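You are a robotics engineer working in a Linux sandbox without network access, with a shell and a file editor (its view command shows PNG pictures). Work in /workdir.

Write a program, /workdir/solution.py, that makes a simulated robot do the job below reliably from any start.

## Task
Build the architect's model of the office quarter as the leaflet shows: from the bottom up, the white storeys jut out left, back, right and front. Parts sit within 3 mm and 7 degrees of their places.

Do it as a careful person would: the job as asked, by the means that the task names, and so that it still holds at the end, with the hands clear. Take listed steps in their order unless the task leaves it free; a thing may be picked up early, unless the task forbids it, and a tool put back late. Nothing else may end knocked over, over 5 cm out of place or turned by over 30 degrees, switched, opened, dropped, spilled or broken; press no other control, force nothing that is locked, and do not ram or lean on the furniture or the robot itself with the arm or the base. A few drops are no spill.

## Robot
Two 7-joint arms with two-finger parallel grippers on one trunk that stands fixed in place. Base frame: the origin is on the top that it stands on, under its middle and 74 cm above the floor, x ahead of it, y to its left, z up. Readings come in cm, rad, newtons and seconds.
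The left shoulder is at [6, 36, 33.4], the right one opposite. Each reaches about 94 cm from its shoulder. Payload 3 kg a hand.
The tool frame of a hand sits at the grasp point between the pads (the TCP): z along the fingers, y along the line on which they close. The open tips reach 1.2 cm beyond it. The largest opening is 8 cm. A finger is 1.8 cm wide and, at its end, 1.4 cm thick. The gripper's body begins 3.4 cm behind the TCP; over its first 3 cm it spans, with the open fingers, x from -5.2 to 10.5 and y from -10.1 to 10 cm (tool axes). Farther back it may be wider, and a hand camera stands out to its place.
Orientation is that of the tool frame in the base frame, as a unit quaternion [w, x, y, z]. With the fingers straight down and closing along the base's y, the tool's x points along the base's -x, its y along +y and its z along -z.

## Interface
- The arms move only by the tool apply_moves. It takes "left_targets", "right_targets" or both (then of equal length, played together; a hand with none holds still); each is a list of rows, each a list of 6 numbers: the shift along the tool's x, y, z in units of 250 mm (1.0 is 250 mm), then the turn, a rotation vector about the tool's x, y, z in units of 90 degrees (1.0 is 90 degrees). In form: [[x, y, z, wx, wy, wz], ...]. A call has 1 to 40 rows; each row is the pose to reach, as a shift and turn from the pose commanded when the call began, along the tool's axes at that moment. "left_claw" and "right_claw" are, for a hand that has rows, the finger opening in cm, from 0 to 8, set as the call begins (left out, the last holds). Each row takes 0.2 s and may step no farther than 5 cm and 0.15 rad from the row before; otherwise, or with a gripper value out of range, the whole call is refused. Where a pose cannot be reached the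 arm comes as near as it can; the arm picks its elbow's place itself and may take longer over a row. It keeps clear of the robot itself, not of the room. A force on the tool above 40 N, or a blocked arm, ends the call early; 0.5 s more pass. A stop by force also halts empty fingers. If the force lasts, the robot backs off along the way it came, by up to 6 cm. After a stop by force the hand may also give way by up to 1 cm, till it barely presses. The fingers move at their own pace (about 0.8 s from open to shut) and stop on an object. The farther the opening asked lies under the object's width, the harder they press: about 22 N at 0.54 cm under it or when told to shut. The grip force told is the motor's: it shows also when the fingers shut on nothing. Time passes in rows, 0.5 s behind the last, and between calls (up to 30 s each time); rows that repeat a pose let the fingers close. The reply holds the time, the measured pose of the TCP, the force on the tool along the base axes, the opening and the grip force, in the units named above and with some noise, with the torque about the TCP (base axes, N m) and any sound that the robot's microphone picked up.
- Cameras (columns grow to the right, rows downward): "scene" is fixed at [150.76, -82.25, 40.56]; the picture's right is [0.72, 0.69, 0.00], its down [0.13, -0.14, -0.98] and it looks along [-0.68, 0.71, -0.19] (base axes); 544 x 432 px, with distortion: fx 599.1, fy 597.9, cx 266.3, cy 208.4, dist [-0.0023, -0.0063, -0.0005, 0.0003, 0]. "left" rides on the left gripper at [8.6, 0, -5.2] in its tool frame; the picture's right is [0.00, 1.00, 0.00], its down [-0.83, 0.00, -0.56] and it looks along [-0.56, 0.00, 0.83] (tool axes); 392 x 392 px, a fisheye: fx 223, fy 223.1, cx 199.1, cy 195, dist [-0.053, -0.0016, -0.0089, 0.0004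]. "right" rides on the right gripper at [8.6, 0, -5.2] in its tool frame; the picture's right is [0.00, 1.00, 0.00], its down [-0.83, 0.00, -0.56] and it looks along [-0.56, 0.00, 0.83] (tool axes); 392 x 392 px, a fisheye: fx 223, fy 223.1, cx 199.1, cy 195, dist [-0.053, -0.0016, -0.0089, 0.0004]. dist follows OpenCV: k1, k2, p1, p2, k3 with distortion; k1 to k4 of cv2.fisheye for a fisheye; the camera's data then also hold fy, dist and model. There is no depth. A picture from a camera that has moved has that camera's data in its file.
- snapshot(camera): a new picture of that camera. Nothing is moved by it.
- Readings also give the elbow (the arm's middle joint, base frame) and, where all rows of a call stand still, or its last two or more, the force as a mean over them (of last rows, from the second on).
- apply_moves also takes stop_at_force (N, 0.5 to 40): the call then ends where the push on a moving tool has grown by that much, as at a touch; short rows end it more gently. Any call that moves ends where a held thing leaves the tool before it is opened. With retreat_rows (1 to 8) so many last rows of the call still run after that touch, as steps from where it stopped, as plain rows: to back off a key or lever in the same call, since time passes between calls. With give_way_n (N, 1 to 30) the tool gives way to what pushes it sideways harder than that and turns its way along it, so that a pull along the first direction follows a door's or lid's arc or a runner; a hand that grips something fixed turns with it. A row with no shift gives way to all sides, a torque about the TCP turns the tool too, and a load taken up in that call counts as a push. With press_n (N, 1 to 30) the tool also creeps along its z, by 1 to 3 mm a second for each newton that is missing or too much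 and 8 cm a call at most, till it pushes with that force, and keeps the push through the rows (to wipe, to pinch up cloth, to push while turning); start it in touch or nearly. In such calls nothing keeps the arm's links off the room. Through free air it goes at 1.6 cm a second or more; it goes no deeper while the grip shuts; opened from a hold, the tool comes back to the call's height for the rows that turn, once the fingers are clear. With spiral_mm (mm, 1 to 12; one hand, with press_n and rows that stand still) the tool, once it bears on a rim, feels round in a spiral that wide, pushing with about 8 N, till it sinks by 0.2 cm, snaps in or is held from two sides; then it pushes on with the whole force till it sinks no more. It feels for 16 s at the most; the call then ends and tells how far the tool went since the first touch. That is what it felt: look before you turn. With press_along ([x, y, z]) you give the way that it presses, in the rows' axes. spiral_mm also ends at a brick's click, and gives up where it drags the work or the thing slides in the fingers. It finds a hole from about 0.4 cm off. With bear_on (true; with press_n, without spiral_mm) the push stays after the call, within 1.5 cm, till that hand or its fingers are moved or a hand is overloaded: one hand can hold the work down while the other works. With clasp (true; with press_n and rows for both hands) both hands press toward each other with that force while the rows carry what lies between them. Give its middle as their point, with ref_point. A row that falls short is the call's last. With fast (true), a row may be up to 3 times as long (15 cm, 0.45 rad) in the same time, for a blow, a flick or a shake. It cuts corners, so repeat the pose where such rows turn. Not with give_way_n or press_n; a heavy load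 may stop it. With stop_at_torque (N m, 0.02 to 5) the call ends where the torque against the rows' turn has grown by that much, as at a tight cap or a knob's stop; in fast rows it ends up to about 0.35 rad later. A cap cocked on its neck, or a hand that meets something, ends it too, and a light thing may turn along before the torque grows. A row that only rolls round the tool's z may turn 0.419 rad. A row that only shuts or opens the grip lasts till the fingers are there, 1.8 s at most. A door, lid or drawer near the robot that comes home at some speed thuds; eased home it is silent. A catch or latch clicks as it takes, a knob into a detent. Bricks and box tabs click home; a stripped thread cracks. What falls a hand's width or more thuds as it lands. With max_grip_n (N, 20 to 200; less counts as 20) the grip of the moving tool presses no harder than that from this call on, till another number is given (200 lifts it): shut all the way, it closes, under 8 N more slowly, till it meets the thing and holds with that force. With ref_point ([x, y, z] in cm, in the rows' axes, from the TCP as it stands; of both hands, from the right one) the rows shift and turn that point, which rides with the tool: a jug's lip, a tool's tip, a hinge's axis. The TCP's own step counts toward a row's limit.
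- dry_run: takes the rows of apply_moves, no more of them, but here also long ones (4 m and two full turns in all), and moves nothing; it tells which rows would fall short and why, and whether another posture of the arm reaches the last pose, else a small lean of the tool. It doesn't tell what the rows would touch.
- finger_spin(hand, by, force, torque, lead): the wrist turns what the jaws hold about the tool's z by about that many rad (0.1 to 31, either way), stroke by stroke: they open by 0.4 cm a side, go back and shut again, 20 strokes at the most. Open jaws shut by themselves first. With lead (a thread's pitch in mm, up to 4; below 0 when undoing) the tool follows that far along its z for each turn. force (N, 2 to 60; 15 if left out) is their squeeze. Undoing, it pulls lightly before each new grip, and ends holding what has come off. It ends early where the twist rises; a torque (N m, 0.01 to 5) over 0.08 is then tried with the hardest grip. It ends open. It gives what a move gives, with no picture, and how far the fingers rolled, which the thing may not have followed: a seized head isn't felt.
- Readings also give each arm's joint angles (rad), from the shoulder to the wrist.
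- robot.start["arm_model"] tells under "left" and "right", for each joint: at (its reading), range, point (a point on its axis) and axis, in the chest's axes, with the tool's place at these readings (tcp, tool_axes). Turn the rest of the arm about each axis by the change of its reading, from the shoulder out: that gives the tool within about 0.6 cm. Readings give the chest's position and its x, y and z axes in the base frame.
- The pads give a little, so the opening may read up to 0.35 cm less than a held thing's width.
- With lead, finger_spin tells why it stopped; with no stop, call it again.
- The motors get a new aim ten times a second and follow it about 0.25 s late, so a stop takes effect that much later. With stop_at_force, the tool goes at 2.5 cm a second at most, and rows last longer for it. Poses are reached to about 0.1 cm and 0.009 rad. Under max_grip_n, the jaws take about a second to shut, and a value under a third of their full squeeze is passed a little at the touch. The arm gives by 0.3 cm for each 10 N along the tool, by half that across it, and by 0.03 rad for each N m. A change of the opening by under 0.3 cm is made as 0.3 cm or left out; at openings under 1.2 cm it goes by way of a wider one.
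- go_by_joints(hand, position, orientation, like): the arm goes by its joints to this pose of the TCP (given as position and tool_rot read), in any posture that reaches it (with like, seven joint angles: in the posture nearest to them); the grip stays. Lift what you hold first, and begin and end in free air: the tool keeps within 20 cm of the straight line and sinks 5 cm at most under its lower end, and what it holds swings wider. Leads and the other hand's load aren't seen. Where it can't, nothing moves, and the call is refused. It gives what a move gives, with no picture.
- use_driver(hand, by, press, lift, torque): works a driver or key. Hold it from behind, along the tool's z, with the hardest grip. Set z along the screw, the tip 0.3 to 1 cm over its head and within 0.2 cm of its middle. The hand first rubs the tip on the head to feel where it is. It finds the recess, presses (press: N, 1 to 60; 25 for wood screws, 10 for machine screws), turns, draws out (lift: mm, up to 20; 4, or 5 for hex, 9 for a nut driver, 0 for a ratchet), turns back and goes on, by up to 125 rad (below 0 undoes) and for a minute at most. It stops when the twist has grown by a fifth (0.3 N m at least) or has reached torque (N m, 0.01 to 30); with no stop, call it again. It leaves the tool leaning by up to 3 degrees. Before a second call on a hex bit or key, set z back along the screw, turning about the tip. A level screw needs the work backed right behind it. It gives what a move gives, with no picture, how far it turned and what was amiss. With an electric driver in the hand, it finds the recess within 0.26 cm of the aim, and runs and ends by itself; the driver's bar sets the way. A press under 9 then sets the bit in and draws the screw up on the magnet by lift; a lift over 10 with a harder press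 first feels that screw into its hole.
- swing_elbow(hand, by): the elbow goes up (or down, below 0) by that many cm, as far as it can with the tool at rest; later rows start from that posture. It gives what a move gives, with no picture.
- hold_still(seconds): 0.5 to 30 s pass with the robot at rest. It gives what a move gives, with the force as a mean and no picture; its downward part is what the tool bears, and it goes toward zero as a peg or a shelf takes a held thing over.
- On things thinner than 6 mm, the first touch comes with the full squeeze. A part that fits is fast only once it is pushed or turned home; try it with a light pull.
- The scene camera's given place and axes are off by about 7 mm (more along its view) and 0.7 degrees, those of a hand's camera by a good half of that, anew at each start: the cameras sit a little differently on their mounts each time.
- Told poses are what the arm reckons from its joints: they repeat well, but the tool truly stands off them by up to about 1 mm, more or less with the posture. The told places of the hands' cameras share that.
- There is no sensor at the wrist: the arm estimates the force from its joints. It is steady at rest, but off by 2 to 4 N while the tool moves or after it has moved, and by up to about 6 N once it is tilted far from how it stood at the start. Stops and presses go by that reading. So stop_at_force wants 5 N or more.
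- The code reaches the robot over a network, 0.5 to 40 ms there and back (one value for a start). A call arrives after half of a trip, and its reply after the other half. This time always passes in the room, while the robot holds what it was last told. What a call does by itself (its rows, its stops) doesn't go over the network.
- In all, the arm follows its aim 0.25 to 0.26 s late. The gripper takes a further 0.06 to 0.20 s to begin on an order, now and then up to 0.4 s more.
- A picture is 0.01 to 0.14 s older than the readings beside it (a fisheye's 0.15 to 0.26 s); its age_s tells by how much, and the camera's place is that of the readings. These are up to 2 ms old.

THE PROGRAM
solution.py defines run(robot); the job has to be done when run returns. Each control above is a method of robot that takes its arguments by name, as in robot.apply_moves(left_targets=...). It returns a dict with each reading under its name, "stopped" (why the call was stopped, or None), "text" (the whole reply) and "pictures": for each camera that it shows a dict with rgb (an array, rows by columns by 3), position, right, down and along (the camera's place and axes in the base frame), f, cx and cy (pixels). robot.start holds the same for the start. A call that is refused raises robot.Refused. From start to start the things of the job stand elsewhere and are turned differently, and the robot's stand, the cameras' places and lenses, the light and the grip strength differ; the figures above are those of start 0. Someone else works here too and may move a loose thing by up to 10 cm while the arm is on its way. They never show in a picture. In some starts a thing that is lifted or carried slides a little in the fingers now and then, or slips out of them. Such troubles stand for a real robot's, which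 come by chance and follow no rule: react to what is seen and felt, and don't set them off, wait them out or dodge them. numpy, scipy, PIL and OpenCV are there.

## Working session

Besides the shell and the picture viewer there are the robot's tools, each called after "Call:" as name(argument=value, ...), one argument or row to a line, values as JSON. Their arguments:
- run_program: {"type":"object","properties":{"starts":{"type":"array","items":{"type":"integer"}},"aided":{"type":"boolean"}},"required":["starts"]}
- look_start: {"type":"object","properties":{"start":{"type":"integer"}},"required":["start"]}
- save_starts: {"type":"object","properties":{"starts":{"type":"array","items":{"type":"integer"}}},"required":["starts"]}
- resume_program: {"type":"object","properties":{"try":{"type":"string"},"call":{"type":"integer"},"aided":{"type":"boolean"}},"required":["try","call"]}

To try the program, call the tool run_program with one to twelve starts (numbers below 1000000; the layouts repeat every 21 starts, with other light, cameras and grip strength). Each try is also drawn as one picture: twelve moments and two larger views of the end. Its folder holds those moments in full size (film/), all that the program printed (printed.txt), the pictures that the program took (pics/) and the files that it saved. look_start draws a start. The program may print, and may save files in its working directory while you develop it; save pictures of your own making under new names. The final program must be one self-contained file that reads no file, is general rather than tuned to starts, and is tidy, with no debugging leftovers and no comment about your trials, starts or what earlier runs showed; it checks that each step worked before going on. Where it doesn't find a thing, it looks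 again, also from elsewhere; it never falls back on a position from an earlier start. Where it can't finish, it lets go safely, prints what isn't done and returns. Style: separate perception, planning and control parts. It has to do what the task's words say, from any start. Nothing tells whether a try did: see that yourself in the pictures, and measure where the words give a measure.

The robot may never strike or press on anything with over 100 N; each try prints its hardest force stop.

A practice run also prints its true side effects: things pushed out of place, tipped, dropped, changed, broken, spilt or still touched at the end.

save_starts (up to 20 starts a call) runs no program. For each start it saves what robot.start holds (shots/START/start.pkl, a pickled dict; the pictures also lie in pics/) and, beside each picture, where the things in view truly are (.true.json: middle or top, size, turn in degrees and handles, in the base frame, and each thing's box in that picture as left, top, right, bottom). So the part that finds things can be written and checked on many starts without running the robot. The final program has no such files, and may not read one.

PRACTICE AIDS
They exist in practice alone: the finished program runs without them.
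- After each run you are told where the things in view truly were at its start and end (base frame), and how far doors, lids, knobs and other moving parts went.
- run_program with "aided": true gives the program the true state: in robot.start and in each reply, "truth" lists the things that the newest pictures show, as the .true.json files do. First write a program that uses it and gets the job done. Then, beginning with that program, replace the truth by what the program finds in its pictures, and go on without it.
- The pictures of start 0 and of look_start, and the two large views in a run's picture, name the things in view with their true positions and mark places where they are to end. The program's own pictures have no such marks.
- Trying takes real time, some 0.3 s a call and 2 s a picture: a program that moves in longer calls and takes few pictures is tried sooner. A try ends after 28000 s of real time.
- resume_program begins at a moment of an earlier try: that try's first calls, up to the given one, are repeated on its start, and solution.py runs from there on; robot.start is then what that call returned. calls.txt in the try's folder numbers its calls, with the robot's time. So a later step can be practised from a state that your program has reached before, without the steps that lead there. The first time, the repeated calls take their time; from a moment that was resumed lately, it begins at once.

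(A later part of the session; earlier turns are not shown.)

```bash
cd /workdir; cat src/2_kit.py; cat dev/scene.py dev/lr.py
```

```text
# ======================================================================================
# The kit: shapes of the parts and the leaflet's steps
# ======================================================================================

# Paints as (brightness, warmth, greenness) against the plinth's grey, see colour_tones().
PAINTS = {
    "grey": (0.0, 0.0, 0.0), "river": (-0.29, -0.31, 0.07), "lawn": (-0.31, 0.09, 0.275),
    "plot": (-0.26, -0.02, 0.0), "clay": (-0.29, 0.175, -0.05), "sand": (-0.2, 0.06, 0.03),
    "hole": (-1.8, 0.1, 0.0), "walnut": (-1.2, 0.2, -0.02), "board": (-0.35, 0.15, 0.026),
    "rack": (-0.7, 0.25, 0.02), "paper": (-0.25, 0.075, 0.0), "white": (-0.05, -0.045, 0.002),
    "glass": (-1.0, -0.13, 0.02), "slate": (-1.05, -0.055, -0.034), "lit": (-0.8, 0.3, 0.1),
    "orange": (-0.9, 0.45, -0.11), "pane": (-0.6, 0.1, 0.0), "navy": (-0.95, -0.35, -0.09),
    "cream": (-0.35, 0.085, 0.046), "teal": (-0.8, -0.28, 0.31), "red": (-1.1, 0.46, -0.4),
    "green": (-0.85, 0.07, 0.39), "leaf": (-0.95, 0.04, 0.51), "yellow": (-0.65, 0.49, 0.33),
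    "bark": (-1.0, 0.25, 0.0), "steel": (-0.4, 0.0, -0.01),
    "mirror": (-0.5, 0.05, 0.005), "plan": (-0.8, 0.08, 0.06),
    "cell": (-1.1, -0.48, -0.11), "wire": (-0.35, -0.18, -0.04),
}
PAINT_INDEX = {name: index for index, name in enumerate(PAINTS)}
UNKNOWN_PAINT = -1

# A place to pinch a part. For a round part closing is None: any direction across its axis.
# The pads' middles may stay short of the point by each of the setbacks. A grip that is not firm
# only serves to take the part to a roomier spot.
Grip = namedtuple("Grip", "point closing width cost setbacks firm", defaults=[True])


class Shape:
    """A rigid thing: convex solids, edges and outlines to look for, painted spots and grips.

    Each edge sample holds, for the two faces that meet there, the normal, the paint and a vector
    across the face to its next feature.
    """

    def __init__(self, name, symmetry=1, spacing=0.4):
        self.name, self.symmetry, self.spacing = name, symmetry, spacing
        self.solids, self.outlines, self.grips, self.skin_rows = [], [], [], []
        self.edge_rows, self.spot_rows = [], []

    @property
    def is_round(self):
        return self.symmetry == 0

    @property
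    def is_peg(self):
        return self.is_round and bool(np.ptp(self.corners[:, 2]) > np.ptp(self.corners[:, 0]))

    def along(self, start, end, margin=0.25):
        length = np.linalg.norm(np.subtract(end, start))
        count = max(1, int(round((length - 2 * margin) / self.spacing)))
        steps = (margin + (np.arange(count) + 0.5) / count * (length - 2 * margin)) / length
        return np.asarray(start) + steps[:, None] * np.subtract(end, start)

    def add_edge(self, points, tangent, normals, across, paints, weight=1.0):
        paints = [PAINT_INDEX[paint] for paint in paints]
        self.edge_rows += [(point, tangent, normals, across, paints, weight) for point in points]

    def add_spots(self, points, normal, paint):
        self.spot_rows += [(point, normal, PAINT_INDEX[paint]) for point in points]

    def add_box(self, low, high, paint, glazed=0.0, spots=True):
        """A box. Up to the height that is glazed, only a narrow rim of its sides has the paint."""
        low, high = np.array(low, float), np.array(high, float)
        self.solids.append(Solid.box(low, high))
        size, axes = high - low, np.eye(3)
        for (a, b), side_a, side_b in itertools.product([(0, 1), (0, 2), (1, 2)], (-1, 1), (-1, 1)):
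            run = 3 - a - b
            start = low.copy()
            start[a], start[b] = (low, high)[side_a > 0][a], (low, high)[side_b > 0][b]
            for point in self.along(start, start + axes[run] * size[run], min(0.25, size[run] / 4)):
                rim = 0.28 if glazed and point[2] <= glazed else np.inf
                across = [-side_b * axes[b] * min(rim, size[b]),
                          -side_a * axes[a] * min(rim if b < 2 else np.inf, size[a])]
                self.add_edge([point], axes[run], [side_a * axes[a], side_b * axes[b]], across, [paint, paint])
        for axis, side in itertools.product(range(3 if spots else 0), (-1, 1)):
            shares = [(np.arange(n) + 0.5) / n for n in np.clip(np.round(size / 1.1), 1, 6)]
            shares[axis] = [float(side > 0)]
            points = low + size * list(itertools.product(*shares))
            self.add_spots(points[(axis == 2) | (points[:, 2] > glazed)], side * axes[axis], paint)

    def add_round(self, profile, paint, weight=1.0, sides=32):
        """A convex body of revolution about z, from (radius, height) pairs."""
        self.solids.append(Solid.lathe(profile))
        self.outlines.append((Solid.lathe(profile, sides).corners, PAINT_INDEX[paint], weight))
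        closed = [(0, profile[0][1])] + list(profile) + [(0, profile[-1][1])]
        for (r0, z0), (r1, z1) in zip(closed, closed[1:]):
            self.skin_rows += [(r0, 0, z) for z in np.arange(z0, z1, 0.5)]
            radius = (r0 + r1) / 2 if z0 != z1 else 0.7 * max(r0, r1)
            count = int(round(2 * np.pi * radius * np.hypot(r1 - r0, z1 - z0) / 0.35))
            for angle in np.arange(min(count, 20)) * 2 * np.pi / max(1, min(count, 20)):
                out = np.array([np.cos(angle), np.sin(angle), 0])
                self.add_spots([out * radius + EZ * (z0 + z1) / 2], unit(out * (z1 - z0) + EZ * (r0 - r1)), paint)

    def ring(self, centre, radius):
        count = max(8, int(round(2 * np.pi * radius / self.spacing)))
        for angle in np.arange(count) * 2 * np.pi / count:
            out = np.array([np.cos(angle), np.sin(angle), 0])
            yield np.asarray(centre) + radius * out, out, np.cross(EZ, out)

    def add_rim(self, radius, height, top, side):
        """The sharp edge between a round body's top and its side."""
        for point, out, tangent in self.ring((0, 0, height), radius):
            self.add_edge([point], tangent, [EZ, out], [-0.6 * radius * out, -0.6 * EZ], [top, side], 0.7)

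    def add_disc(self, centre, radius, paint, ground, normal=EZ):
        for point, out, tangent in self.ring(centre, radius):
            self.add_edge([point], tangent, [normal, normal], [-2 * radius * out, out], [paint, ground])

    def add_panel(self, centre, half_a, half_b, paint, ground, ends=True):
        """A painted rectangle that faces along half_a x half_b."""
        centre, half_a, half_b = (np.array(v, float) for v in (centre, half_a, half_b))
        normal = unit(np.cross(half_a, half_b))
        for run, out in [(half_a, half_b), (half_a, -half_b), (half_b, half_a), (half_b, -half_a)][:4 if ends else 2]:
            points = self.along(centre + out - run, centre + out + run, min(0.25, np.linalg.norm(run) / 2))
            self.add_edge(points, unit(run), [normal, normal], [-2 * out, unit(out)], [paint, ground])

    def add_windows(self, middle, half, height, rows, paint, wall):
        """Rows of windows round the four sides of a box, up to a height."""
        pitch = (height - 0.16) / rows
        for row, out in itertools.product(range(rows), (EX, EY, -EX, -EY)):
            centre = middle + out * (*half, 0) + EZ * (0.08 + (row + 0.475) * pitch)
            half_width = np.cross(EZ, out) * (half[0] - 0.19, half[1] - 0.19, 0)
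            self.add_panel(centre, half_width, EZ * 0.285 * pitch, paint, wall)

    def add_stud(self, centre, half, paint, weight=0.5):
        """A chamfered stud; half is its radius, or its half length and half width."""
        layers = [(0, 0), (0, STUD_HEIGHT - 0.18), (0.18, STUD_HEIGHT)]
        if np.isscalar(half):
            corners = Solid.lathe([(half - inset, z) for inset, z in layers]).corners
        else:
            corners = np.array([(sx * (half[0] - inset), sy * (half[1] - inset), z)
                                for inset, z in layers for sx in (-1, 1) for sy in (-1, 1)])
        self.solids.append(Solid(corners + centre))
        self.outlines.append((corners + centre, PAINT_INDEX[paint], weight))

    def add_socket(self, half, paint):
        if np.isscalar(half):
            self.add_disc((0, 0, 0), half, paint, paint, -EZ)
        else:
            self.add_panel((0, 0, 0), EY * half[1], EX * half[0], paint, paint)

    def buried(self, points, depth):
        return np.any([solid.distance(points) < -depth for solid in self.solids], axis=0)

    def finish(self, main_paint=None):
        """Packs the samples into arrays, without those at the joints between solids."""
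        columns = [np.array(column) for column in zip(*self.edge_rows)] or \
            [np.zeros((0,) + size, kind) for size, kind in
             [((3,), float), ((3,), float), ((2, 3), float), ((2, 3), float), ((2,), int), ((), float)]]
        points, _, normals, across = columns[:4]
        joint = np.zeros(len(points), bool)
        for face in range(2):
            joint |= self.buried(points + 0.05 * normals[:, face] + 0.05 * unit(across[:, face]), 0.01)
        self.edge_points, self.edge_tangents, self.edge_normals, self.edge_across, self.edge_paints, \
            self.edge_weights = (column[~joint] for column in columns)
        points, normals, paints = (np.array(column) for column in zip(*self.spot_rows))
        free = ~self.buried(points + 0.05 * normals, 0.0)
        self.spot_points, self.spot_normals, self.spot_paints = points[free], normals[free], paints[free]
        self.corners = np.vstack([solid.corners for solid in self.solids])
        self.centre = (self.corners.min(0) + self.corners.max(0)) / 2
        self.radius = np.linalg.norm(self.corners - self.centre, axis=1).max()
        self.anchor = self.solids[0].centre
        self.main_paint = PAINT_INDEX.get(main_paint, np.bincount(self.spot_paints).argmax())
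        self.skin = np.vstack([self.corners, self.edge_points[::2], *self.skin_rows])
        return self

    @cached_property
    def body(self):
        return Body(self.solids, self.skin)

    @cached_property
    def symmetries(self):
        """The turns about its own z that leave the shape as it is."""
        return np.array([pose(rotation=rotation) for rotation in yaws(360 / (self.symmetry or 24))])


STUD_HEIGHT = 0.7
STUD, LONG_STUD = (0.75, 0.75), (2.5, 0.75)
BOARD_TOP, RACK_TOP, PLINTH_TOP = 0.9, 2.4, 1.8
TOWER_SITE, WING_SITE, HALL_SITE, BRIDGE_SITE = (-6.0, 3.5), (6.8, 6.0), (7.8, -5.5), (0.0, -5.0)
TREE_SITES = [(7.0, 0.4), (-10.0, -7.4), (-10.0, -3.4), (-5.8, -7.4)]
PEG_RADIUS, HOLE_RADIUS = 0.27, 0.3
PEG_TIP = [(0.14, 0), (0.23, 0.14), (PEG_RADIUS, 0.35)]
TREE_DEPTH, BRIDGE_DEPTH, SPIRE_DEPTH = 1.1, 1.1, 0.9
LEAFLET_LEAN, LEAFLET_FOOT = turn(EX, -30), 0.68


def make_block(name, size, paint, symmetry, stud=STUD, socket=STUD, windows=None, jut=0.0):
    """A block with its socket at the origin; it juts out along x by so much more than the other way.

    Its windows are given as the height that they fill, the number of rows and their paint.
    """
    shape = Shape(name, symmetry)
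    half = np.array(size[:2]) / 2
    low, high = (jut / 2 - half[0], -half[1], 0), (jut / 2 + half[0], half[1], size[2])
    shape.add_box(low, high, paint, glazed=windows[0] if windows else 0)
    if windows:
        shape.add_windows((jut / 2, 0, 0), half, *windows, paint)
    shape.add_socket(np.add(socket, 0.07), paint)
    if stud:
        shape.add_stud((0, 0, size[2]), stud, paint)
    for axis, closing in enumerate(np.eye(3)):
        offsets = [[0] if other in (axis, 2)
                   else [step for step in (0, -1.2, 1.2, -2.4, 2.4) if abs(step) < half[other] - 0.4]
                   for other in range(3)]
        shape.grips += [Grip(shape.solids[0].centre + offset, closing, size[axis],
                             0.4 * np.linalg.norm(offset) + (axis == 2), (0, 0.4, 0.8))
                        for offset in itertools.product(*offsets) if size[axis] < 7]
    return shape


def make_storey():
    return make_block("storey", (7.6, 5, 2.4), "white", 1, windows=(2.4, 2, "glass"), jut=2.6).finish()


def make_lobby():
    return make_block("lobby block", (5.6, 5.6, 2.2), "slate", 4, windows=(2.2, 1, "lit")).finish()


def make_garden():
    return make_block("roof garden", (5, 5, 1.6), "green", 4).finish()


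def make_top():
    shape = make_block("tower top", (3.4, 3.4, 2.4), "yellow", 4, stud=None, windows=(1.2, 1, "glass"))
    shape.add_disc((0, 0, 2.4), HOLE_RADIUS, "hole", "yellow")
    return shape.finish()


def make_wing():
    return make_block("wing floor", (9, 4.4, 2), "orange", 2, LONG_STUD, LONG_STUD, (2, 2, "pane")).finish()


def make_roof():
    shape = make_block("solar roof", (9, 4.4, 1.5), "navy", 2, None, LONG_STUD)
    shape.spot_rows = [(point, normal, paint) for point, normal, paint in shape.spot_rows if normal[2] < 1]
    shape.add_panel((0, 0, 1.5), EX * 4.0, EY * 0.17, "wire", "cell", ends=False)
    shape.add_spots([(1.04 * (cell - 3.5), y, 1.5) for cell in range(8) for y in (-0.9, 0.9)], EZ, "cell")
    shape.add_spots([(1.04 * line, 0, 1.5) for line in range(-3, 4)], EZ, "wire")
    return shape.finish("navy")


def make_hall():
    shape = Shape("round hall", 0)
    shape.add_round([(2.5, 0), (2.5, 2.2)], "cream")
    shape.add_rim(2.5, 2.2, "cream", "cream")
    shape.add_stud((0, 0, 2.2), 0.75, "cream")
    shape.add_socket(0.82, "cream")
    shape.grips = [Grip((0, 0, 1.1), None, 5.0, 0, (0, 0.4, 0.8))]
    return shape.finish()


def make_dome():
    shape = Shape("dome", 0)
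    shape.add_round([(2.5, 0), (2.5, 0.9), (2.45, 1.35), (2.28, 1.85), (1.94, 2.32), (1.44, 2.68), (0.78, 2.92),
                     (0.05, 3.0)], "teal")
    shape.add_socket(0.82, "teal")
    shape.grips = [Grip((0, 0, 0.75), None, 5.0, 0, (0, 0.4, 0.6))]
    return shape.finish()


def make_bridge():
    shape = Shape("footbridge", 2, 0.3)
    shape.add_box((-3.6, -1, 2.0), (3.6, 1, 2.8), "red")
    for side in (-1, 1):
        shape.add_box((side * 2.6 - 0.6, -1, 0.15), (side * 2.6 + 0.6, 1, 2.0), "red")
        shape.solids.append(Solid.box((side * 2.6 - 0.45, -0.85, 0), (side * 2.6 + 0.45, 0.85, 0.15)))
        shape.add_box((-3.6, side * 0.9 - 0.1, 2.8), (3.6, side * 0.9 + 0.1, 3.3), "red")
        shape.grips += [Grip((side * 1.3, 0, 2.5), EY, 2.0, 0.6, (0, 0.4)),
                        Grip((side * 2.6, 0, 2.3), EY, 2.0, 1.2, (0, 0.4)),
                        Grip((side * 2.6, 0, 1.65), EZ, 3.3, 2.0, (0.2, 0.7)),
                        Grip((side * 0.7, 0, 2.65), EZ, 1.3, 2.0, (0.2, 0.7))]
    shape.grips += [Grip((0, 0, 2.5), EY, 2.0, 0, (0, 0.4)), Grip((0, 0, 2.5), EX, 7.2, 2.0, (0, 0.4, 0.7))]
    return shape.finish()


def make_tree():
    shape = Shape("tree", 0, 0.25)
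    shape.add_round([(0.5, 2.2), (1.0, 2.55), (1.15, 3.2), (1.15, 3.7), (1.02, 4.3), (0.65, 4.8), (0.05, 5.0)], "leaf")
    shape.add_round(PEG_TIP + [(PEG_RADIUS, 2.2)], "bark")
    shape.grips = [Grip((0, 0, 3.45), None, 2.3, 0, (0,)), Grip((0, 0, 3.45), None, 2.3, 1.2, (0.4,)),
                   Grip((0, 0, 0.95), None, 0.54, 1.0, (0, 0.45)),
                   Grip((0, 0, 0.5), None, 0.54, 2.0, (0, 0.45)), Grip((0, 0, 3.45), None, 2.3, 2.0, (0.7,), False),
                   Grip((0, 0, 3.45), turn(EX, 25) @ EY, 2.6, 2.0, (0.2, 0.6), False),
                   Grip((0, 0, 3.45), turn(EX, 45) @ EY, 2.7, 3.0, (0.2, 0.6), False),
                   Grip((0, -0.5, 3.8), turn(EX, 60) @ EY, 2.85, 4.0, (0.2, 0.6), False),
                   Grip((0, 0, 0.95), None, 0.54, 3.0, (0.7,), False),
                   Grip((0, 0, 0.1), None, 0.54, 3.0, (0.45, 0.7), False),
                   Grip((0, 0, 2.5), EZ, 5.0, 5.0, (0, 0.6), False)]
    return shape.finish()


def make_spire():
    shape = Shape("spire", 0, 0.25)
    shape.add_round([(0.7, 0.9), (0.7, 2.3)], "mirror")
    shape.add_round(PEG_TIP + [(PEG_RADIUS, 0.9)], "mirror")
    shape.add_round([(PEG_RADIUS, 2.3), (0.16, 5.6)], "mirror")
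    shape.add_rim(0.7, 2.3, "steel", "mirror")
    shape.add_spots([point for point, _, _ in shape.ring((0, 0, 2.3), 0.48)], EZ, "steel")
    shape.grips = [Grip((0, 0, 1.8), None, 1.4, 0, (0, 0.45)), Grip((0, 0, 2.1), None, 1.4, 0.7, (0, 0.45)),
                   Grip((0, 0, 3.4), None, 0.47, 1.5, (0, 0.45)), Grip((0, 0, -0.2), None, 0.54, 2.0, (0, 0.45)),
                   Grip((0, 0, 1.6), None, 1.4, 1.5, (0.45, 0.7), False),
                   Grip((0, 0, 3.4), None, 0.47, 3.0, (0.7,), False),
                   Grip((0, 0, 4.6), None, 0.4, 3.0, (0, 0.45, 0.7), False),
                   Grip((0, 0, 2.8), EZ, 5.6, 6.0, (0, 0.6), False),
                   Grip((0, 0, 1.6), turn(EX, 40) @ EY, 2.25, 6.0, (0.45, 0.7), False)]
    return shape.finish("steel")


def make_plinth():
    shape = Shape("plinth", 1, 0.7)
    shape.solids.append(Solid.box((-12, -9.5, 0), (12, 9.5, PLINTH_TOP)))

    def paint(x, y, half_x, half_y, name, ground="grey", ends=True):
        shape.add_panel((x, y, PLINTH_TOP), EY * half_y, -EX * half_x, name, ground, ends)
        spots = [(x + a * half_x, y + b * half_y, PLINTH_TOP) for a in (-0.7, 0.7) for b in (-0.7, -0.2, 0.2, 0.7)]
        shape.add_spots(spots, EZ, name)

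    shape.add_panel((0, 0, PLINTH_TOP), EX * 11.85, EY * 9.35, "grey", "walnut")
    paint(0, 0, 1.2, 9.35, "river", ends=False)
    paint(*TOWER_SITE, 3.0, 3.0, "plot")
    paint(*WING_SITE, 4.6, 2.3, "clay")
    paint(6.75, 0.4, 4.75, 1.8, "lawn")
    paint(-7.75, -5.4, 3.75, 3.6, "lawn")
    for side in (-1, 1):
        shape.add_panel((2.6 * side, BRIDGE_SITE[1], PLINTH_TOP), EX * 0.65, EY * 1.05, "hole", "grey")
    shape.add_disc((*HALL_SITE, PLINTH_TOP), 2.6, "sand", "grey")
    for site in TREE_SITES:
        shape.add_disc((*site, PLINTH_TOP), HOLE_RADIUS, "hole", "lawn")
    bare = [(-10.5, 8), (-6, 8), (-2, 8), (-10.5, 3), (-2, 3), (-10.5, -0.5),
            (-2.5, -1), (-2.5, -8), (3, -8), (3.5, -2.5), (11, -8.5)]
    shape.add_spots([(x, y, PLINTH_TOP) for x, y in bare], EZ, "grey")
    for site, half in [(TOWER_SITE, STUD), (WING_SITE, LONG_STUD), (HALL_SITE, 0.75)]:
        shape.add_stud((*site, PLINTH_TOP), half, "plot", 0.2)
    return shape.finish()


def make_board():
    """The board that the kit lies on, with the rack for the pegs. To the hands its holes are one slot."""
    shape = Shape("board", 1, 1.2)
    shape.add_box((-37, -16, 0), (37, 16, BOARD_TOP), "board")
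    shape.spacing = 0.6
    shape.add_box((-12.5, -13.2, BOARD_TOP), (12.5, -10.8, RACK_TOP), "rack")
    for x in 5.5 * np.arange(-2, 3):
        shape.add_disc((x, -12, RACK_TOP), 0.3, "hole", "rack")
    shape.finish()
    shape.solids[1:] = [Solid.box((-12.5, y - 0.4, 0), (12.5, y + 0.4, top)) for y, top in
                        [(-12.8, RACK_TOP), (-12, RACK_TOP - TREE_DEPTH), (-11.2, RACK_TOP)]]
    return shape


def make_leaflet():
    """The leaflet on its stand, with its origin in the middle of its lower edge and z up its page."""
    shape = Shape("leaflet", 1, 1.2)
    shape.add_box((-21, 0, 0), (21, 0.4, 29.7), "paper", spots=False)
    shape.spacing = 0.6
    shape.add_panel((12.08, 0, 4.45), EX * 4.38, EZ * 3.45, "plan", "paper")
    shape.add_disc((14.9, 0, 2.4), 0.95, "teal", "plan", -EY)
    printed = {"paper": [(-10, 7), (2, 6), (6, 4), (18, 5)], "teal": [(14.7, 2.4), (15.1, 2.4), (-2.8, 3)],
               "lawn": [(9.2, 2.3), (13.6, 4.6), (15.7, 4.6), (-6.6, 3.6)], "navy": [(14.5, 6.6)],
               "green": [(8.5, 3.1), (8.5, 1.7), (10, 1.7)], "yellow": [(9.9, 5.7)], "slate": [(-1.8, 4.9)]}
    for paint, places in printed.items():
        shape.add_spots([(x, 0, z) for x, z in places], -EY, paint)
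    shape.finish()
    shape.anchor = np.zeros(3)
    page = shape.corners @ LEAFLET_LEAN.T
    shape.solids = [Solid(np.r_[page, page * (1, 1, 0) - EZ * LEAFLET_FOOT] @ LEAFLET_LEAN)]
    return shape


BOARD, LEAFLET = make_board(), make_leaflet()
PLINTH, WING, ROOF, HALL, DOME = make_plinth(), make_wing(), make_roof(), make_hall(), make_dome()
BRIDGE, TREE, LOBBY, STOREY = make_bridge(), make_tree(), make_lobby(), make_storey()
GARDEN, TOP, SPIRE = make_garden(), make_top(), make_spire()
BLOCKS = WING, ROOF, HALL, LOBBY, STOREY, GARDEN, TOP

# A step of the leaflet: the part's place in the plinth's frame (x to the right, y to the back),
# the index of the step whose part carries it, and how far it sinks over a stud or into a hole.
Step = namedtuple("Step", "name shape place carrier depth")


def leaflet_steps():
    steps = []

    def stack(site, layers):
        height, carrier = PLINTH_TOP, None
        for name, shape, yaw in layers:
            depth = {TREE: TREE_DEPTH, BRIDGE: BRIDGE_DEPTH, SPIRE: SPIRE_DEPTH}.get(shape)
            steps.append(Step(name, shape, pose((*site, height - (depth or 0)), turn(EZ, yaw)), carrier,
                              depth or STUD_HEIGHT))
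            height, carrier = height + shape.solids[0].corners[:, 2].max(), len(steps) - 1

    stack(WING_SITE, [("lower wing floor", WING, 0), ("upper wing floor", WING, 0), ("solar roof", ROOF, 0)])
    stack(HALL_SITE, [("round hall", HALL, 0), ("dome", DOME, 0)])
    stack(BRIDGE_SITE, [("footbridge", BRIDGE, 0)])
    for number, site in enumerate(TREE_SITES, 1):
        stack(site, [(f"tree {number}", TREE, 0)])
    stack(TOWER_SITE, [("lobby block", LOBBY, 0),
                       ("storey jutting left", STOREY, 180), ("storey jutting back", STOREY, 90),
                       ("storey jutting right", STOREY, 0), ("storey jutting front", STOREY, -90),
                       ("roof garden", GARDEN, 0), ("tower top", TOP, 0), ("spire", SPIRE, 0)])
    return steps


STEPS = leaflet_steps()

# The parts by kind, from the plainest to tell apart to the hardest.
KIT = {shape: sum(step.shape is shape for step in STEPS)
       for shape in (WING, ROOF, DOME, BRIDGE, TOP, GARDEN, TREE, LOBBY, HALL, STOREY, SPIRE)}


from lr import *
def base_world(upto,plinth=(49,12.8,90)):
    W=World(); W.plinth=Thing(PLINTH,pose((*plinth[:2],BOARD_TOP),turn(EZ,plinth[2])))
    f=pickle.load(open('/workdir/dev/found_009_start0.pkl','rb'))
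    return W,f
if __name__=='__main__':
    W,f=base_world(0); print(type(f), f.keys() if isinstance(f,dict) else [type(x) for x in f]); print(str(f)[:900])
from data import *
SH={s.name:s for s in KIT}
class R: pass
def arms_of(s=0):
    r=R(); r.start=pickle.load(open(f'/workdir/shots/{s}/start.pkl','rb')); return Driver(r).arms
class Run:
    def __init__(s,d,cal=-1):
        s.d=d if d[0]=='/' else '/workdir/runs/'+d; s.P=[pickle.load(open(f,'rb')) for f in sorted(glob.glob(s.d+'/v*.pkl'))]
        s.cams={'left':Camera(),'right':Camera()}
        for p in s.P:
            s.cams[p['side']].correction=p['correction']; s.cams[p['side']].white=p['white']
            for k,(c,w) in p.get('cams',{}).items(): s.cams[k].correction,s.cams[k].white=c,w
    def view(s,n):
        p=s.P[n]; v=View(p['pic'],s.cams[p['side']],p['tool'],p['opening']); v.pic=p['pic']; v.truth=p['truth']; v.n=n; return v
    def world(s,n):
        w=s.P[n]['world']; W=World()
        W.board,W.leaflet,W.plinth=Thing(BOARD,w['board']),Thing(LEAFLET,w['leaflet']),Thing(PLINTH,w['plinth'])
        W.loose=[Thing(SH[a],f,sc) for a,f,sc in w['loose']]; W.seated={i:Thing(STEPS[i].shape,f) for i,f in w['seated'].items()}
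        return W
    def planner(s,n):
        W=s.world(n); arms=arms_of()
        for a in arms:
            q=s.P[n]['arms'][a.side]; a.tool,a.joints,a.opening=q['tool'],q['joints'],q['opening']; a.camera=s.cams[a.side]
            if q["load"]: g=Grasp(SH[q["load"][0]],*q["load"][1:]); a.load=Load(Thing(SH[q["load"][0]],a.tool@inverse(q["load"][1])),g,g)
        return W,arms,Planner(W,arms)
    def show(s,ns,k=2,box=None,cols=3,wn=None):
        ims=[]
        for n in ns:
            W=s.world(wn if wn is not None else min(n+1,len(s.P)-1)); it=[(t.shape,t.frame) for t in W.loose+list(W.seated.values())+[W.plinth]]
            for q in s.P[n]['arms'].values():
                if q['load']: it.append((SH[q['load'][0]],q['tool']@inverse(q['load'][1])))
            im=overlay(s.view(n),it,k,box); cv2.putText(im,str(n),(3,14),0,.5,(255,255,255)); ims.append(im)
        vis.sheet(ims,cols)
```

```bash
cd /workdir; cat dev/data.py dev/build.sh dev/endcheck.py; cat dev/end021.txt | head -20; ls runs/022_start1029 runs/022_start1035; cat runs/022_start1029/printed.txt; echo; cat runs/022_start1035/printed.txt; nproc; free -g; df -h /workdir | tail -1
```

```text
import sys,glob,os,time,pickle,numpy as np
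sys.path.insert(0,'/workdir/dev')
from core import *
import vis
from base import qR
np.set_printoptions(precision=3,suppress=True,linewidth=170)
def mkview(f,cams,mode='tool'):
    d=vis.load(f); st=d['state']; p=d['pic']
    h=min(('left','right'),key=lambda h:abs(np.linalg.norm(p['position']-st[h+'_position'])-10.05))
    tool=pose(st[h+'_position'],qR(st[h+'_tool_rot']))
    v=View(p,cams[h],tool,st[h+'_opening']); v.name=os.path.basename(f)[:-4]; v.hand=h; v.truth=d.get('truth'); v.pic=p
    return v
def overlay(view,items,k=3,box=None,gain=1.2,solids=()):
    im=np.clip(vis.up(view.pic['rgb'],k)*gain,0,255).astype(np.uint8)
    for shape,frame in items:
        m=match_edges(shape,frame,view,solids,2)
        if m is None: continue
        for p,c,o,w in zip(view.project(m.points),m.clarity,m.offsets,m.weights):
            col=(0,255,0) if c>.3 and abs(o)<.7 else (255,255,0) if c>.3 else (255,0,0)
            cv2.circle(im,tuple(np.round(((p+.5)*k-.5)*4).astype(int)),5 if w>.4 else 2,col,-1,cv2.LINE_AA,2)
    if box is not None:
        c=view.project(np.array([box[0]]))[0]; r=box[1]
        x0,y0=(np.clip(c-r,0,392-2*r)*k).astype(int); im=im[y0:y0+2*r*k,x0:x0+2*r*k]
    return im
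def survey(s,run='008'):
    cams={'left':Camera(),'right':Camera()}
    D=f'/workdir/runs/{run}_start{s}/'
    V=[mkview(f,cams) for f in sorted(glob.glob(D+'*_cal*.pkl'))+sorted(glob.glob(D+'*_over.pkl'))+sorted(glob.glob(D+'*_grid*.pkl'))]
    T={}
    for v in V:
        for t in v.truth: T[(t['name'],tuple(t['centre']))]=t
    T=list(T.values())
    t=[t for t in T if t['name']=='site plinth'][0]
    P=pose(t['centre'][:2]+[.9],turn(EZ,t['yaw']))
    P=calibrate(P,V[:10]+[v for v in V if v.name[-5:] in('grid0','grid1')],[])
    return V,T,P,cams
def edge_report(shape,obs,minn=8):
    G={}
    for fr,v,sol in obs:
        m=match_edges(shape,fr,v,sol,3)
        if m is None: continue
        loc=transform(inverse(fr),m.points); g=m.gradients@fr[:3,:3]
        for p,gg,o,c,w in zip(loc,g,m.offsets,m.clarity,m.weights):
            if c<.3 or w<.25 or not len(shape.edge_points): continue
            d=np.linalg.norm(shape.edge_points-p,axis=1); i=d.argmin()
            if d[i]>1e-4: continue
            t=shape.edge_tangents[i]
            if abs(t).max()<.9999 or abs(unit(shape.edge_across[i,0])).max()<.9999: continue
            ax=np.argmax(abs(t)); key=('xyz'[ax],)+tuple(np.delete(p,ax).round(2))+(list(PAINTS)[shape.edge_paints[i,0]],)
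            G.setdefault(key,[]).append(np.r_[np.delete(gg,ax),o])
    for k,r in sorted(G.items()):
        r=np.array(r)
        if len(r)<minn: continue
        w=np.ones(len(r))
        for _ in range(5):
            x=np.linalg.solve((r[:,:2].T*w)@r[:,:2]+np.eye(2)*100,(r[:,:2].T*w)@r[:,2]); w=1/(1+((r[:,2]-r[:,:2]@x)/.4)**2)
        print('  along',k[0],'at',float(k[1]),float(k[2]),k[3],'n',len(r),'corr',x)
#!/bin/bash
# build.sh        -> dev/core.py + solution.py with debug hooks ; build.sh final -> clean solution.py
cd /workdir; cat src/[1-6]_*.py > dev/core.py
if [ "$1" = final ]; then cp dev/core.py solution.py; else cat dev/core.py dev/debug.py > solution.py; fi
"""Checks the true end poses (x, y, z, yaw) against the places on the plinth."""
from data import *
def check(s,txt):
    T=[]
    for item in txt.split(';'):
        *name,x,y,z,a=item.split(); T.append((' '.join(name),np.array([x,y,z],float),float(a)))
    _,c,a=T[0]; P=pose((*c[:2],BOARD_TOP),turn(EZ,a)); worst=(0,''),(0,''); used=set()
    for name,c,a in T[1:]:
        d,i=min((np.linalg.norm(transform(P@st.place,st.shape.centre)[:2]-c[:2])+abs(transform(P@st.place,st.shape.centre)[2]-c[2]),i) for i,st in enumerate(STEPS) if name in st.shape.name)
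        assert i not in used; used.add(i)
        st=STEPS[i]; d=np.linalg.norm(transform(P@st.place,st.shape.centre)-c)
        per=360/st.shape.symmetry if st.shape.symmetry else None
        da=abs((a-heading((P@st.place)[:3,0])+per/2)%per-per/2) if per else 0
        worst=max(worst[0],(d,st.name)),max(worst[1],(da,st.name))
    print(s,len(used),'parts; worst %.2f cm (%s), %.0f deg (%s)'%(*worst[0],*worst[1]))
if __name__=='__main__':
    for line in open(sys.argv[1]):
        s,txt=line.split(':'); check(s,txt)
1018: plinth 47.6 9.3 2.2 -3; lobby 41.9 13.1 4.2 177; storey 41.8 11.8 13.6 -93; storey 43.2 13.0 11.3 -3; storey 40.6 13.1 6.5 177; storey 42.0 14.3 8.9 87; garden 41.9 13.0 15.6 87; top 41.9 13.0 17.3 177; spire 41.9 13.0 20.4 53; wing 54.8 14.9 4.1 177; wing 54.8 14.9 6.1 -3; solar 54.8 14.9 7.5 177; hall 55.2 3.3 4.2 35; dome 55.2 3.3 6.4 129; bridge 47.4 4.3 3.3 177; tree 41.5 2.2 4.1 -94
1019: plinth 48.7 12.3 2.2 88; lobby 45.0 6.5 4.2 178; storey 45.1 7.8 11.3 88; storey 45.0 5.2 6.5 -93; storey 43.7 6.6 8.9 177; storey 46.3 6.4 13.6 -2; garden 45.0 6.5 15.6 -2; top 45.1 6.5 17.3 -92; spire 45.1 6.5 20.4 -31; wing 43.0 19.3 6.1 -92; wing 43.0 19.3 4.1 -92; solar 43.0 19.3 7.5 88; hall 54.5 19.8 4.2 66; dome 54.5 19.8 6.4 78; bridge 53.7 12.1 3.3 -92; tree 55.8 6.2 4.1 -2
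1020: plinth 48.6 10.9 2.2 90; lobby 45.1 4.9 4.2 90; storey 45.2 6.3 11.3 90; storey 45.2 3.7 6.5 -90; storey 43.9 5.0 8.9 -180; storey 46.5 5.0 13.6 0; garden 45.2 4.9 15.6 90; top 45.3 4.9 17.3 -180; spire 45.3 4.9 20.4 110; wing 42.6 17.7 4.1 90; wing 42.6 17.7 6.1 90; solar 42.6 17.7 7.5 90; hall 54.1 18.7 4.2 178; dome 54.1 18.7 6.4 53; bridge 53.5 11.0 3.3 -90; tree 56.0 5.2 4.1 1
1021: plinth 49.0 12.8 2.2 90; lobby 45.6 6.8 4.2 -90; storey 45.6 8.1 11.3 90; storey 45.6 5.5 6.5 -90; storey 46.9 6.8 13.6 0; storey 44.3 6.8 8.9 -180; garden 45.6 6.7 15.6 90; top 45.6 6.8 17.3 -180; spire 45.6 6.8 20.4 -144; wing 43.0 19.6 6.1 -90; wing 43.1 19.6 4.1 -90; solar 43.0 19.5 7.5 90; hall 54.6 20.6 4.2 -79; dome 54.6 20.5 6.4 67; bridge 54.1 12.8 3.3 -90; tree 56.5 7.0 4.1 31
1022: plinth 49.0 12.0 2.2 90; lobby 45.5 6.0 4.2 -180; storey 45.5 7.3 11.3 90; storey 46.8 6.0 13.6 1; storey 44.2 6.0 8.9 -180; storey 45.6 4.7 6.5 -90; garden 45.5 5.9 15.6 91; top 45.5 5.9 17.3 0; spire 45.5 6.0 20.4 -141; wing 43.0 18.7 4.1 90; wing 43.0 18.8 6.1 -90; solar 43.0 18.8 7.5 -90; hall 54.5 19.8 4.2 99; dome 54.5 19.8 6.4 123; bridge 53.9 12.0 3.3 90; tree 52.4 2.0 4.1 -76
1023: plinth 51.4 9.2 2.2 -91; lobby 55.0 15.1 4.2 179; storey 53.7 15.2 13.6 179; storey 55.0 13.9 11.3 -91; storey 55.1 16.4 6.5 89; storey 56.3 15.1 8.9 -1; garden 55.0 15.1 15.6 179; top 55.0 15.1 17.3 -1; spire 55.0 15.1 20.4 -73; wing 57.3 2.3 4.1 -91; wing 57.3 2.3 6.1 89; solar 57.3 2.3 7.5 -91; hall 45.8 1.5 4.2 -87; dome 45.9 1.5 6.4 -107; bridge 46.5 9.3 3.3 -91; tree 44.1 15.2 4.1 -153
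1024: plinth 48.4 15.4 2.2 90; lobby 44.9 9.4 4.2 0; storey 44.9 8.1 6.5 -90; storey 46.2 9.5 13.6 0; storey 43.6 9.5 8.9 180; storey 44.9 10.8 11.3 90; garden 45.0 9.5 15.6 90; top 45.0 9.4 17.3 0; spire 45.0 9.4 20.4 -179; wing 42.4 22.2 6.1 -90; wing 42.4 22.2 4.1 -90; solar 42.5 22.2 7.5 -90; hall 53.9 23.2 4.2 79; dome 53.9 23.2 6.4 -94; bridge 53.3 15.3 3.3 90; tree 55.8 9.6 4.1 179
1025: plinth 47.8 12.5 2.2 85; lobby 43.8 6.8 4.2 175; storey 43.9 8.2 11.3 86; storey 45.2 6.7 13.6 -4; storey 42.5 7.0 8.9 175; storey 43.7 5.6 6.5 -94; garden 43.9 6.8 15.6 175; top 43.9 6.8 17.3 -95; spire 44.0 6.9 20.4 82; wing 42.4 19.7 6.1 85; wing 42.4 19.7 4.1 -95; solar 42.4 19.7 7.5 -95; hall 53.9 19.8 4.2 -99; dome 53.8 19.8 6.4 136; bridge 52.8 12.1 3.3 85; tree 54.6 6.1 4.1 100
1026: plinth 49.0 12.8 2.2 90; lobby 45.6 6.9 4.2 180; storey 45.6 5.6 6.5 -90; storey 46.9 6.9 13.6 0; storey 44.3 6.9 8.9 -180; storey 45.6 8.2 11.3 90; garden 45.6 6.9 15.6 90; top 45.6 6.8 17.3 0; spire 45.6 6.8 20.4 -145; wing 43.0 19.6 6.1 -90; wing 43.1 19.6 4.1 -90; solar 43.0 19.6 7.5 90; hall 54.6 20.6 4.2 29; dome 54.6 20.5 6.4 53; bridge 54.1 12.8 3.3 -90; tree 48.6 19.8 4.1 4
1027: plinth 49.0 12.8 2.2 90; lobby 45.6 6.9 4.2 -180; storey 45.7 8.2 11.3 90; storey 45.6 5.6 6.5 -90; storey 44.3 6.9 8.9 -180; storey 46.9 6.9 13.6 0; garden 45.6 6.9 15.6 90; top 45.7 6.9 17.3 180; spire 45.7 6.9 20.4 -112; wing 43.1 19.6 4.1 -90; wing 43.1 19.6 6.1 90; solar 43.1 19.6 7.5 90; hall 54.6 20.6 4.2 -149; dome 54.6 20.6 6.4 90; bridge 54.1 12.8 3.3 90; tree 52.5 2.9 4.1 -29
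runs/022_start1029:
calls.txt
film
film.png
pics
printed.txt
solution.py

runs/022_start1035:
calls.txt
film
film.png
pics
printed.txt
solution.py
solar roof: the solar roof slipped out of the fingers.
Not done: solar roof.

tree 1: it leans in its hole.
The model is built.
2
               total        used        free      shared  buff/cache   available
Mem:               3           0           3           0           0           3
Swap:              0           0           0
/dev/vda        252G  4.8G   77G   6% /
```

```bash
cd /workdir; cat dev/post.py dev/t_post.py dev/t_series.py dev/sh.py; grep -n "class World" -A150 src/3_perception.py
```

```text
"""Offline measurement of a clean run from its pics/."""
from data import *
import json
from PIL import Image
def load_pic(f):
    p=json.load(open(f[:-4]+'.json')); p={k:(np.array(v) if isinstance(v,list) else v) for k,v in p.items()}
    p['rgb']=np.array(Image.open(f).convert('RGB')); return p
class Post:
    def __init__(s,d,plinth0):
        s.d='/workdir/runs/'+d; s.cams={'left':Camera(),'right':Camera()}
        s.files=[f for f in sorted(glob.glob(s.d+'/pics/*.png')) if not os.path.basename(f).startswith('000')]
        s.P0=pose((*plinth0[:2],BOARD_TOP),turn(EZ,plinth0[2]))
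        V=[s.view(i) for i in range(32)]
        good=[]
        for v in V:
            d=s.P0[:3,3]-v.eye
            if degrees_between(d,v.frame[:3,2])<22 and np.linalg.norm(d)<32: good.append(v)
        for c in s.cams.values(): c.take_white(s.P0,good)
        s.P0=calibrate(s.P0,good,[])
        for c in s.cams.values(): c.take_white(s.P0,good)
    def view(s,i,opening=8.0):
        f=s.files[i]; p=load_pic(f); side=f[:-4].split('_')[-1]
        axes=Rotation.from_matrix(np.c_[p['right'],p['down'],p['along']]).as_matrix()
        tool=pose(p['position'],axes)@inverse(CAMERA_MOUNT)
        v=View(p,s.cams[side],tool,opening); v.pic=p; v.name=os.path.basename(f)[:-4]; return v
    def world(s,plinth,upto=len(STEPS)):
        W=World(); W.plinth=Thing(PLINTH,pose((*plinth[:2],BOARD_TOP),turn(EZ,plinth[2])))
        for i in range(upto): W.seated[i]=Thing(STEPS[i].shape,W.place(i))
        return W
    def register(s,v,W):
        """Moves the view so that the plinth fits."""
        r=fit(PLINTH,W.plinth.frame,[v],W.solids(W.plinth),belief((0.4,0.4,0.15),(0.2,0.2,1.5)))
        ch=W.plinth.frame@inverse(r.frame); v.told=ch@v.told; v.blockers=[b.placed(ch) for b in v.blockers]
        return r
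    def trees(s,V,W):
        out=[]
        for i in range(len(STEPS)):
            if STEPS[i].shape is TREE and i in W.seated:
                t=W.seated[i]; r=W.track(t,V); r=fit(TREE,r.frame,V,W.solids(t),belief((.3,.3,.1),(8,8,5)),(3,2,2))
                off=transform(inverse(W.place(i))@r.frame,TREE.anchor)-TREE.anchor
                out.append((STEPS[i].name,off,degrees_between(r.frame[:3,2],EZ),r.score,r.seen,r.frame))
        return out
from post import *
R={1018:((47.6,9.3,-3),(47.6,9.3,-3)),1019:((49,12.8,90),(48.7,12.3,88)),1020:((48.5,10.9,90),(48.6,10.9,90)),1021:((49,12.8,90),)*2,1022:((48.9,12,90),(49,12,90)),1023:((51.4,9.2,-91),)*2,1024:((48.3,15.4,90),(48.4,15.4,90)),1025:((49,12.8,90),(47.8,12.5,85)),1026:((49,12.8,90),)*2,1027:((49,12.8,90),)*2}
if __name__=='__main__':
  for s in (map(int,sys.argv[1:]) if sys.argv[1:] else R):
    p=Post('021_start%d'%s,R[s][0]); W=p.world(R[s][1])
    n=len(p.files); V=[p.view(i) for i in range(n-9,n)]
    V=[v for v in V if v.eye[2]>12 and p.register(v,W).score>.25]
    print(s,len(V),'views')
    for name,off,tilt,sc,seen,_ in p.trees(V,W): print('   ',name,'crown off',off.round(2),'|xy| %.2f'%np.hypot(*off[:2]),'tilt %.1f score %.2f seen %.0f'%(tilt,sc,seen))
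from t_post import *
s=int(sys.argv[1]); p=Post('021_start%d'%s,R[s][0]); a,b=int(sys.argv[2]),int(sys.argv[3])
cur=p.P0
for i,f in enumerate(p.files):
    n=int(os.path.basename(f).split('_')[0])
    if n>b: break
    v=p.view(i,8.0)
    W=World(); W.plinth=Thing(PLINTH,cur)
    r=fit(PLINTH,cur,[v],[],belief((0.4,0.4,0.08),(0.12,0.12,1.5)))
    if r.score>.25 and r.seen>40: cur=pose((*r.frame[:2,3],BOARD_TOP),turn(EZ,heading(r.frame[:3,0])))
    if n<a: continue
    out=''
    if r.score>.2 and r.seen>30:
        W.plinth.move_to(r.frame)
        for k in (6,7,8,9):
            t=Thing(TREE,W.place(k)); q=fit(TREE,t.frame,[v],W.plinth.body.solids,belief((.3,.3,.03),(4,4,5)))
            off=transform(inverse(W.place(k))@q.frame,TREE.anchor)-TREE.anchor
            out+=' | %5.2f %5.2f'%tuple(off[:2]) if q.score>.35 and q.seen>6 else ' |            '
    print(v.name.ljust(9),'tcp',v.tool[:3,3].round(0),'plinth %.2f %.2f %.1f (%.2f %3.0f)'%(*r.frame[:2,3],heading(r.frame[:3,0]),r.score,r.seen),out)
"""sh.py RUN FROM TO [MAX]: contact sheet of a clean run's pictures."""
from post import *
d='/workdir/runs/'+sys.argv[1]
num=lambda f:int(os.path.basename(f).split('_')[0])
fs=[f for f in sorted(glob.glob(d+'/pics/*.png'),key=num) if int(sys.argv[2])<=num(f)<=int(sys.argv[3])]
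ims=[]
for f in fs[:int(sys.argv[4]) if sys.argv[4:] else 12]:
    p=load_pic(f); im=p['rgb'].copy(); im=np.clip(im*(120/np.median(im[60:300,60:330])),0,255).astype(np.uint8)
    axes=Rotation.from_matrix(np.c_[p['right'],p['down'],p['along']]).as_matrix(); t=(pose(p['position'],axes)@inverse(CAMERA_MOUNT))[:3,3]
    cv2.putText(im,'%s %s'%(os.path.basename(f)[:-4],t.round(0)),(3,385),0,.5,(255,255,0)); ims.append(im)
vis.sheet(ims,4)
664:class World:
665-    """What is known of the things on the table: the layout, the loose parts and the model so far."""
666-
667-    def __init__(self):
668-        self.board = self.leaflet = self.plinth = None
669-        self.loose, self.seated, self.phantoms, self.lost = [], {}, [], []
670-        self.leaning = set()
671-
672-    @property
673-    def things(self):
674-        return [thing for thing in (self.board, self.leaflet, self.plinth, *self.seated.values(), *self.loose) if thing]
675-
676-    def solids(self, without=None):
677-        return [solid for thing in self.things if thing is not without for solid in thing.body.solids]
678-
679-    def unseat(self, index):
680-        self.leaning.discard(index)
681-        return self.seated.pop(index)
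682-
683-    def stack_tops(self):
684-        """The seated steps that carry no other part yet."""
685-        return sorted(set(self.seated) - {STEPS[index].carrier for index in self.seated})
686-
687-    def near_model(self, point):
688-        return bool(self.seated) and self.plinth.body.distances(np.array([[*point[:2], PLINTH_TOP]]), 5.0)[0] < 5.0
689-
690-    def place(self, index):
691-        return self.plinth.frame @ STEPS[index].place
692-
693-    def find_layout(self, views, middle):
694-        """Finds the plinth, the board and the leaflet in pictures from high up. Tells whether it did."""
695-        level = belief((3, 3, 0.05), (0.1, 0.1, 5))
696-        plinth = scan(PLINTH, yaws(3), (*middle, BOARD_TOP + PLINTH.anchor[2]), (15, 24), views, [], level)
697-        if plinth.score < 0.75 * DOUBTFUL:
698-            return False
699-        self.plinth = Thing(PLINTH, plinth.frame)
700-        for camera in {view.camera for view in views}:
701-            camera.take_white(plinth.frame, views)
702-        across = np.vstack([yaws(1.5, 66, 115), yaws(1.5, -114, -65)])
703-        under = (*self.plinth.centre[:2], BOARD.anchor[2])
704-        board = scan(BOARD, across, under, (9, 15), views, self.plinth.body.solids, level)
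705-        self.board = Thing(BOARD, board.frame)
706-        self.turn_board(views)
707-        behind = self.board.centre * (1, 1, 0) + (-24, 0, LEAFLET_FOOT)
708-        leaflet = scan(LEAFLET, yaws(2, 60, 121) @ LEAFLET_LEAN, behind, (9, 27), views, [],
709-                       belief((3, 3, 0.1), (1, 1, 5)))
710-        self.leaflet = Thing(LEAFLET, leaflet.frame)
711-        return min(board.score, leaflet.score) > DOUBTFUL / 2
712-
713-    def turn_board(self, views):
714-        """Turns the board, whose outline is the same both ways round, so that most of its rack is borne out."""
715-        fits = [fit(BOARD, self.board.frame @ pose(rotation=rotation), views, self.solids(self.board),
716-                    belief((0.5, 0.5, 0.05), (0.1, 0.1, 1)), (5, 3, 2)) for rotation in yaws(180)]
717-        self.board.move_to(max(fits, key=lambda result: result.score * result.seen).frame)
718-
719-    def calibrate(self, views):
720-        self.plinth.move_to(calibrate(self.plinth.frame, views, []))
721-        for camera in {view.camera for view in views}:
722-            camera.take_white(self.plinth.frame, views)
723-
724-    def track_layout(self, views):
725-        """Refits the board and the leaflet. Their edges are easily mixed up, so the fit starts from many shifts."""
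726-        for thing, lean, steps, across in ((self.board, 0.1, 10, [-0.4, 0.4]), (self.leaflet, 1.0, 2, [-0.6, 0, 0.6])):
727-            prior, solids = belief((0.5, 0.5, 0.05), (lean, lean, 1)), self.solids(thing)
728-            starts = [shifted(thing.frame @ pose(0.7 * step * EX), shift * EX)
729-                      for step in range(-steps, steps + 1) for shift in across]
730-            thing.move_to(best_of(fit(thing.shape, start, views, solids, prior, (5, 3, 2)) for start in starts).frame)
731-        self.turn_board(views)
732-
733-    def move_plinth(self, frame):
734-        change = frame @ inverse(self.plinth.frame)
735-        for thing in [self.plinth, *self.seated.values()]:
736-            thing.move_to(change @ thing.frame)
737-
738-    def track_plinth(self, views, hiding=()):
739-        """Refits the plinth, and the model with it, if enough of it is in sight. False if it is not where it was."""
740-        level = pose((*self.plinth.frame[:2, 3], BOARD_TOP), turn(EZ, heading(self.plinth.frame[:3, 0])))
741-        result = fit(PLINTH, level, views, self.solids(self.plinth) + list(hiding),
742-                     belief((0.4, 0.4, 0.08), (0.12, 0.12, 1.5)))
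743-        if result.score > DOUBTFUL and result.seen > 30:
744-            self.move_plinth(result.frame)
745-        return result.score > DOUBTFUL or result.seen < 60
746-
747-    def find_plinth(self, views):
748-        middle = (*self.plinth.frame[:2, 3], BOARD_TOP + PLINTH.anchor[2])
749-        result = scan(PLINTH, yaws(3), middle, 12, views, [], belief((3, 3, 0.05), (0.1, 0.1, 5)))
750-        if result.score > DOUBTFUL:
751-            self.move_plinth(result.frame)
752-        return self.track_plinth(views)
753-
754-    def track(self, thing, views, hiding=(), slack=0.3):
755-        """Refits a part that is thought not to have moved, or only a little."""
756-        shape, solids = thing.shape, self.solids(thing) + list(hiding)
757-        lean = 4 if shape.is_peg else 1.5
758-        prior = belief((slack, slack, 0.06), (lean, lean, 5))
759-        result = fit(shape, thing.frame, views, solids, prior)
760-        if result.score < 0.7 * thing.score and result.seen > 5 and slack > 0.2:
761-            rotations = yaws(5, -20, 21) @ thing.frame[:3, :3]
762-            scores, anchors = best_poses(shape, rotations, [transform(thing.frame, shape.anchor)], 1.2, 0.15, views)
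763-            start = anchored(shape, anchors[scores.argmax()], rotations[scores.argmax()])
764-            nudged = fit(shape, start, views, solids, prior)
765-            if nudged.score > max(1.3 * result.score, 0.7 * thing.score) and nudged.seen > 0.6 * result.seen:
766-                return nudged
767-        return result
768-
769-    def track_loose(self, views, target=None):
770-        """Refits the loose parts that the views show well, and returns those that are gone, after dropping them.
771-
772-        A part that was thought gone before, and was found at the same place again, is given up less readily.
773-        """
774-        gone = []
775-        for thing in self.loose:
776-            near = [view for view in best_views(views, thing.centre, self.solids(thing), 3)
777-                    if np.linalg.norm(view.eye - thing.centre) < 27]
778-            if thing is target:
779-                near = views
780-            if near:
781-                result = self.track(thing, near)
782-                least = min(0.55 * thing.score, DOUBTFUL) * 0.6 ** count_alike(self.lost, thing.shape, thing.frame)
783-                if result.score < least and (thing is target or result.seen > 15):
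784-                    gone.append(thing)
785-                elif thing is target or result.score > 0.85 * thing.score:
786-                    thing.move_to(result.frame)
787-        self.loose = [thing for thing in self.loose if thing not in gone]
788-        self.lost += gone
789-        return gone
790-
791-    def forget(self, thing):
792-        """Drops a loose part that could not be taken. A find at the same place counts for less from now on."""
793-        self.loose.remove(thing)
794-        self.phantoms.append(thing)
795-
796-    def credit(self, shape, result):
797-        """A find; unless it is sure, with its score lowered for each time that no such part could be taken there."""
798-        misses = count_alike(self.phantoms, shape, result.frame) if result.score < SURE else 0
799-        return result._replace(score=result.score * 0.85 ** misses)
800-
801-    def missing(self, held=()):
802-        """How many parts of each kind are not accounted for."""
803-        known = [thing.shape for thing in [*self.loose, *self.seated.values(), *held]]
804-        return {shape: count - known.count(shape) for shape, count in KIT.items() if count > known.count(shape)}
805-
806-    def aim(self, index):
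807-        """Where to seat a step's part: at its place, but within the play of its socket on the carrier."""
808-        step, place = STEPS[index], self.place(index)
809-        if step.carrier is None:
810-            return place
811-        carrier = self.seated[step.carrier].frame
812-        offset = (carrier[:3, 3] - self.place(step.carrier)[:3, 3]) * (1, 1, 0)
813-        play = 0.0 if step.shape.is_peg else 0.08
814-        return shifted(place, unit(offset) * max(np.linalg.norm(offset) - play, 0))
```

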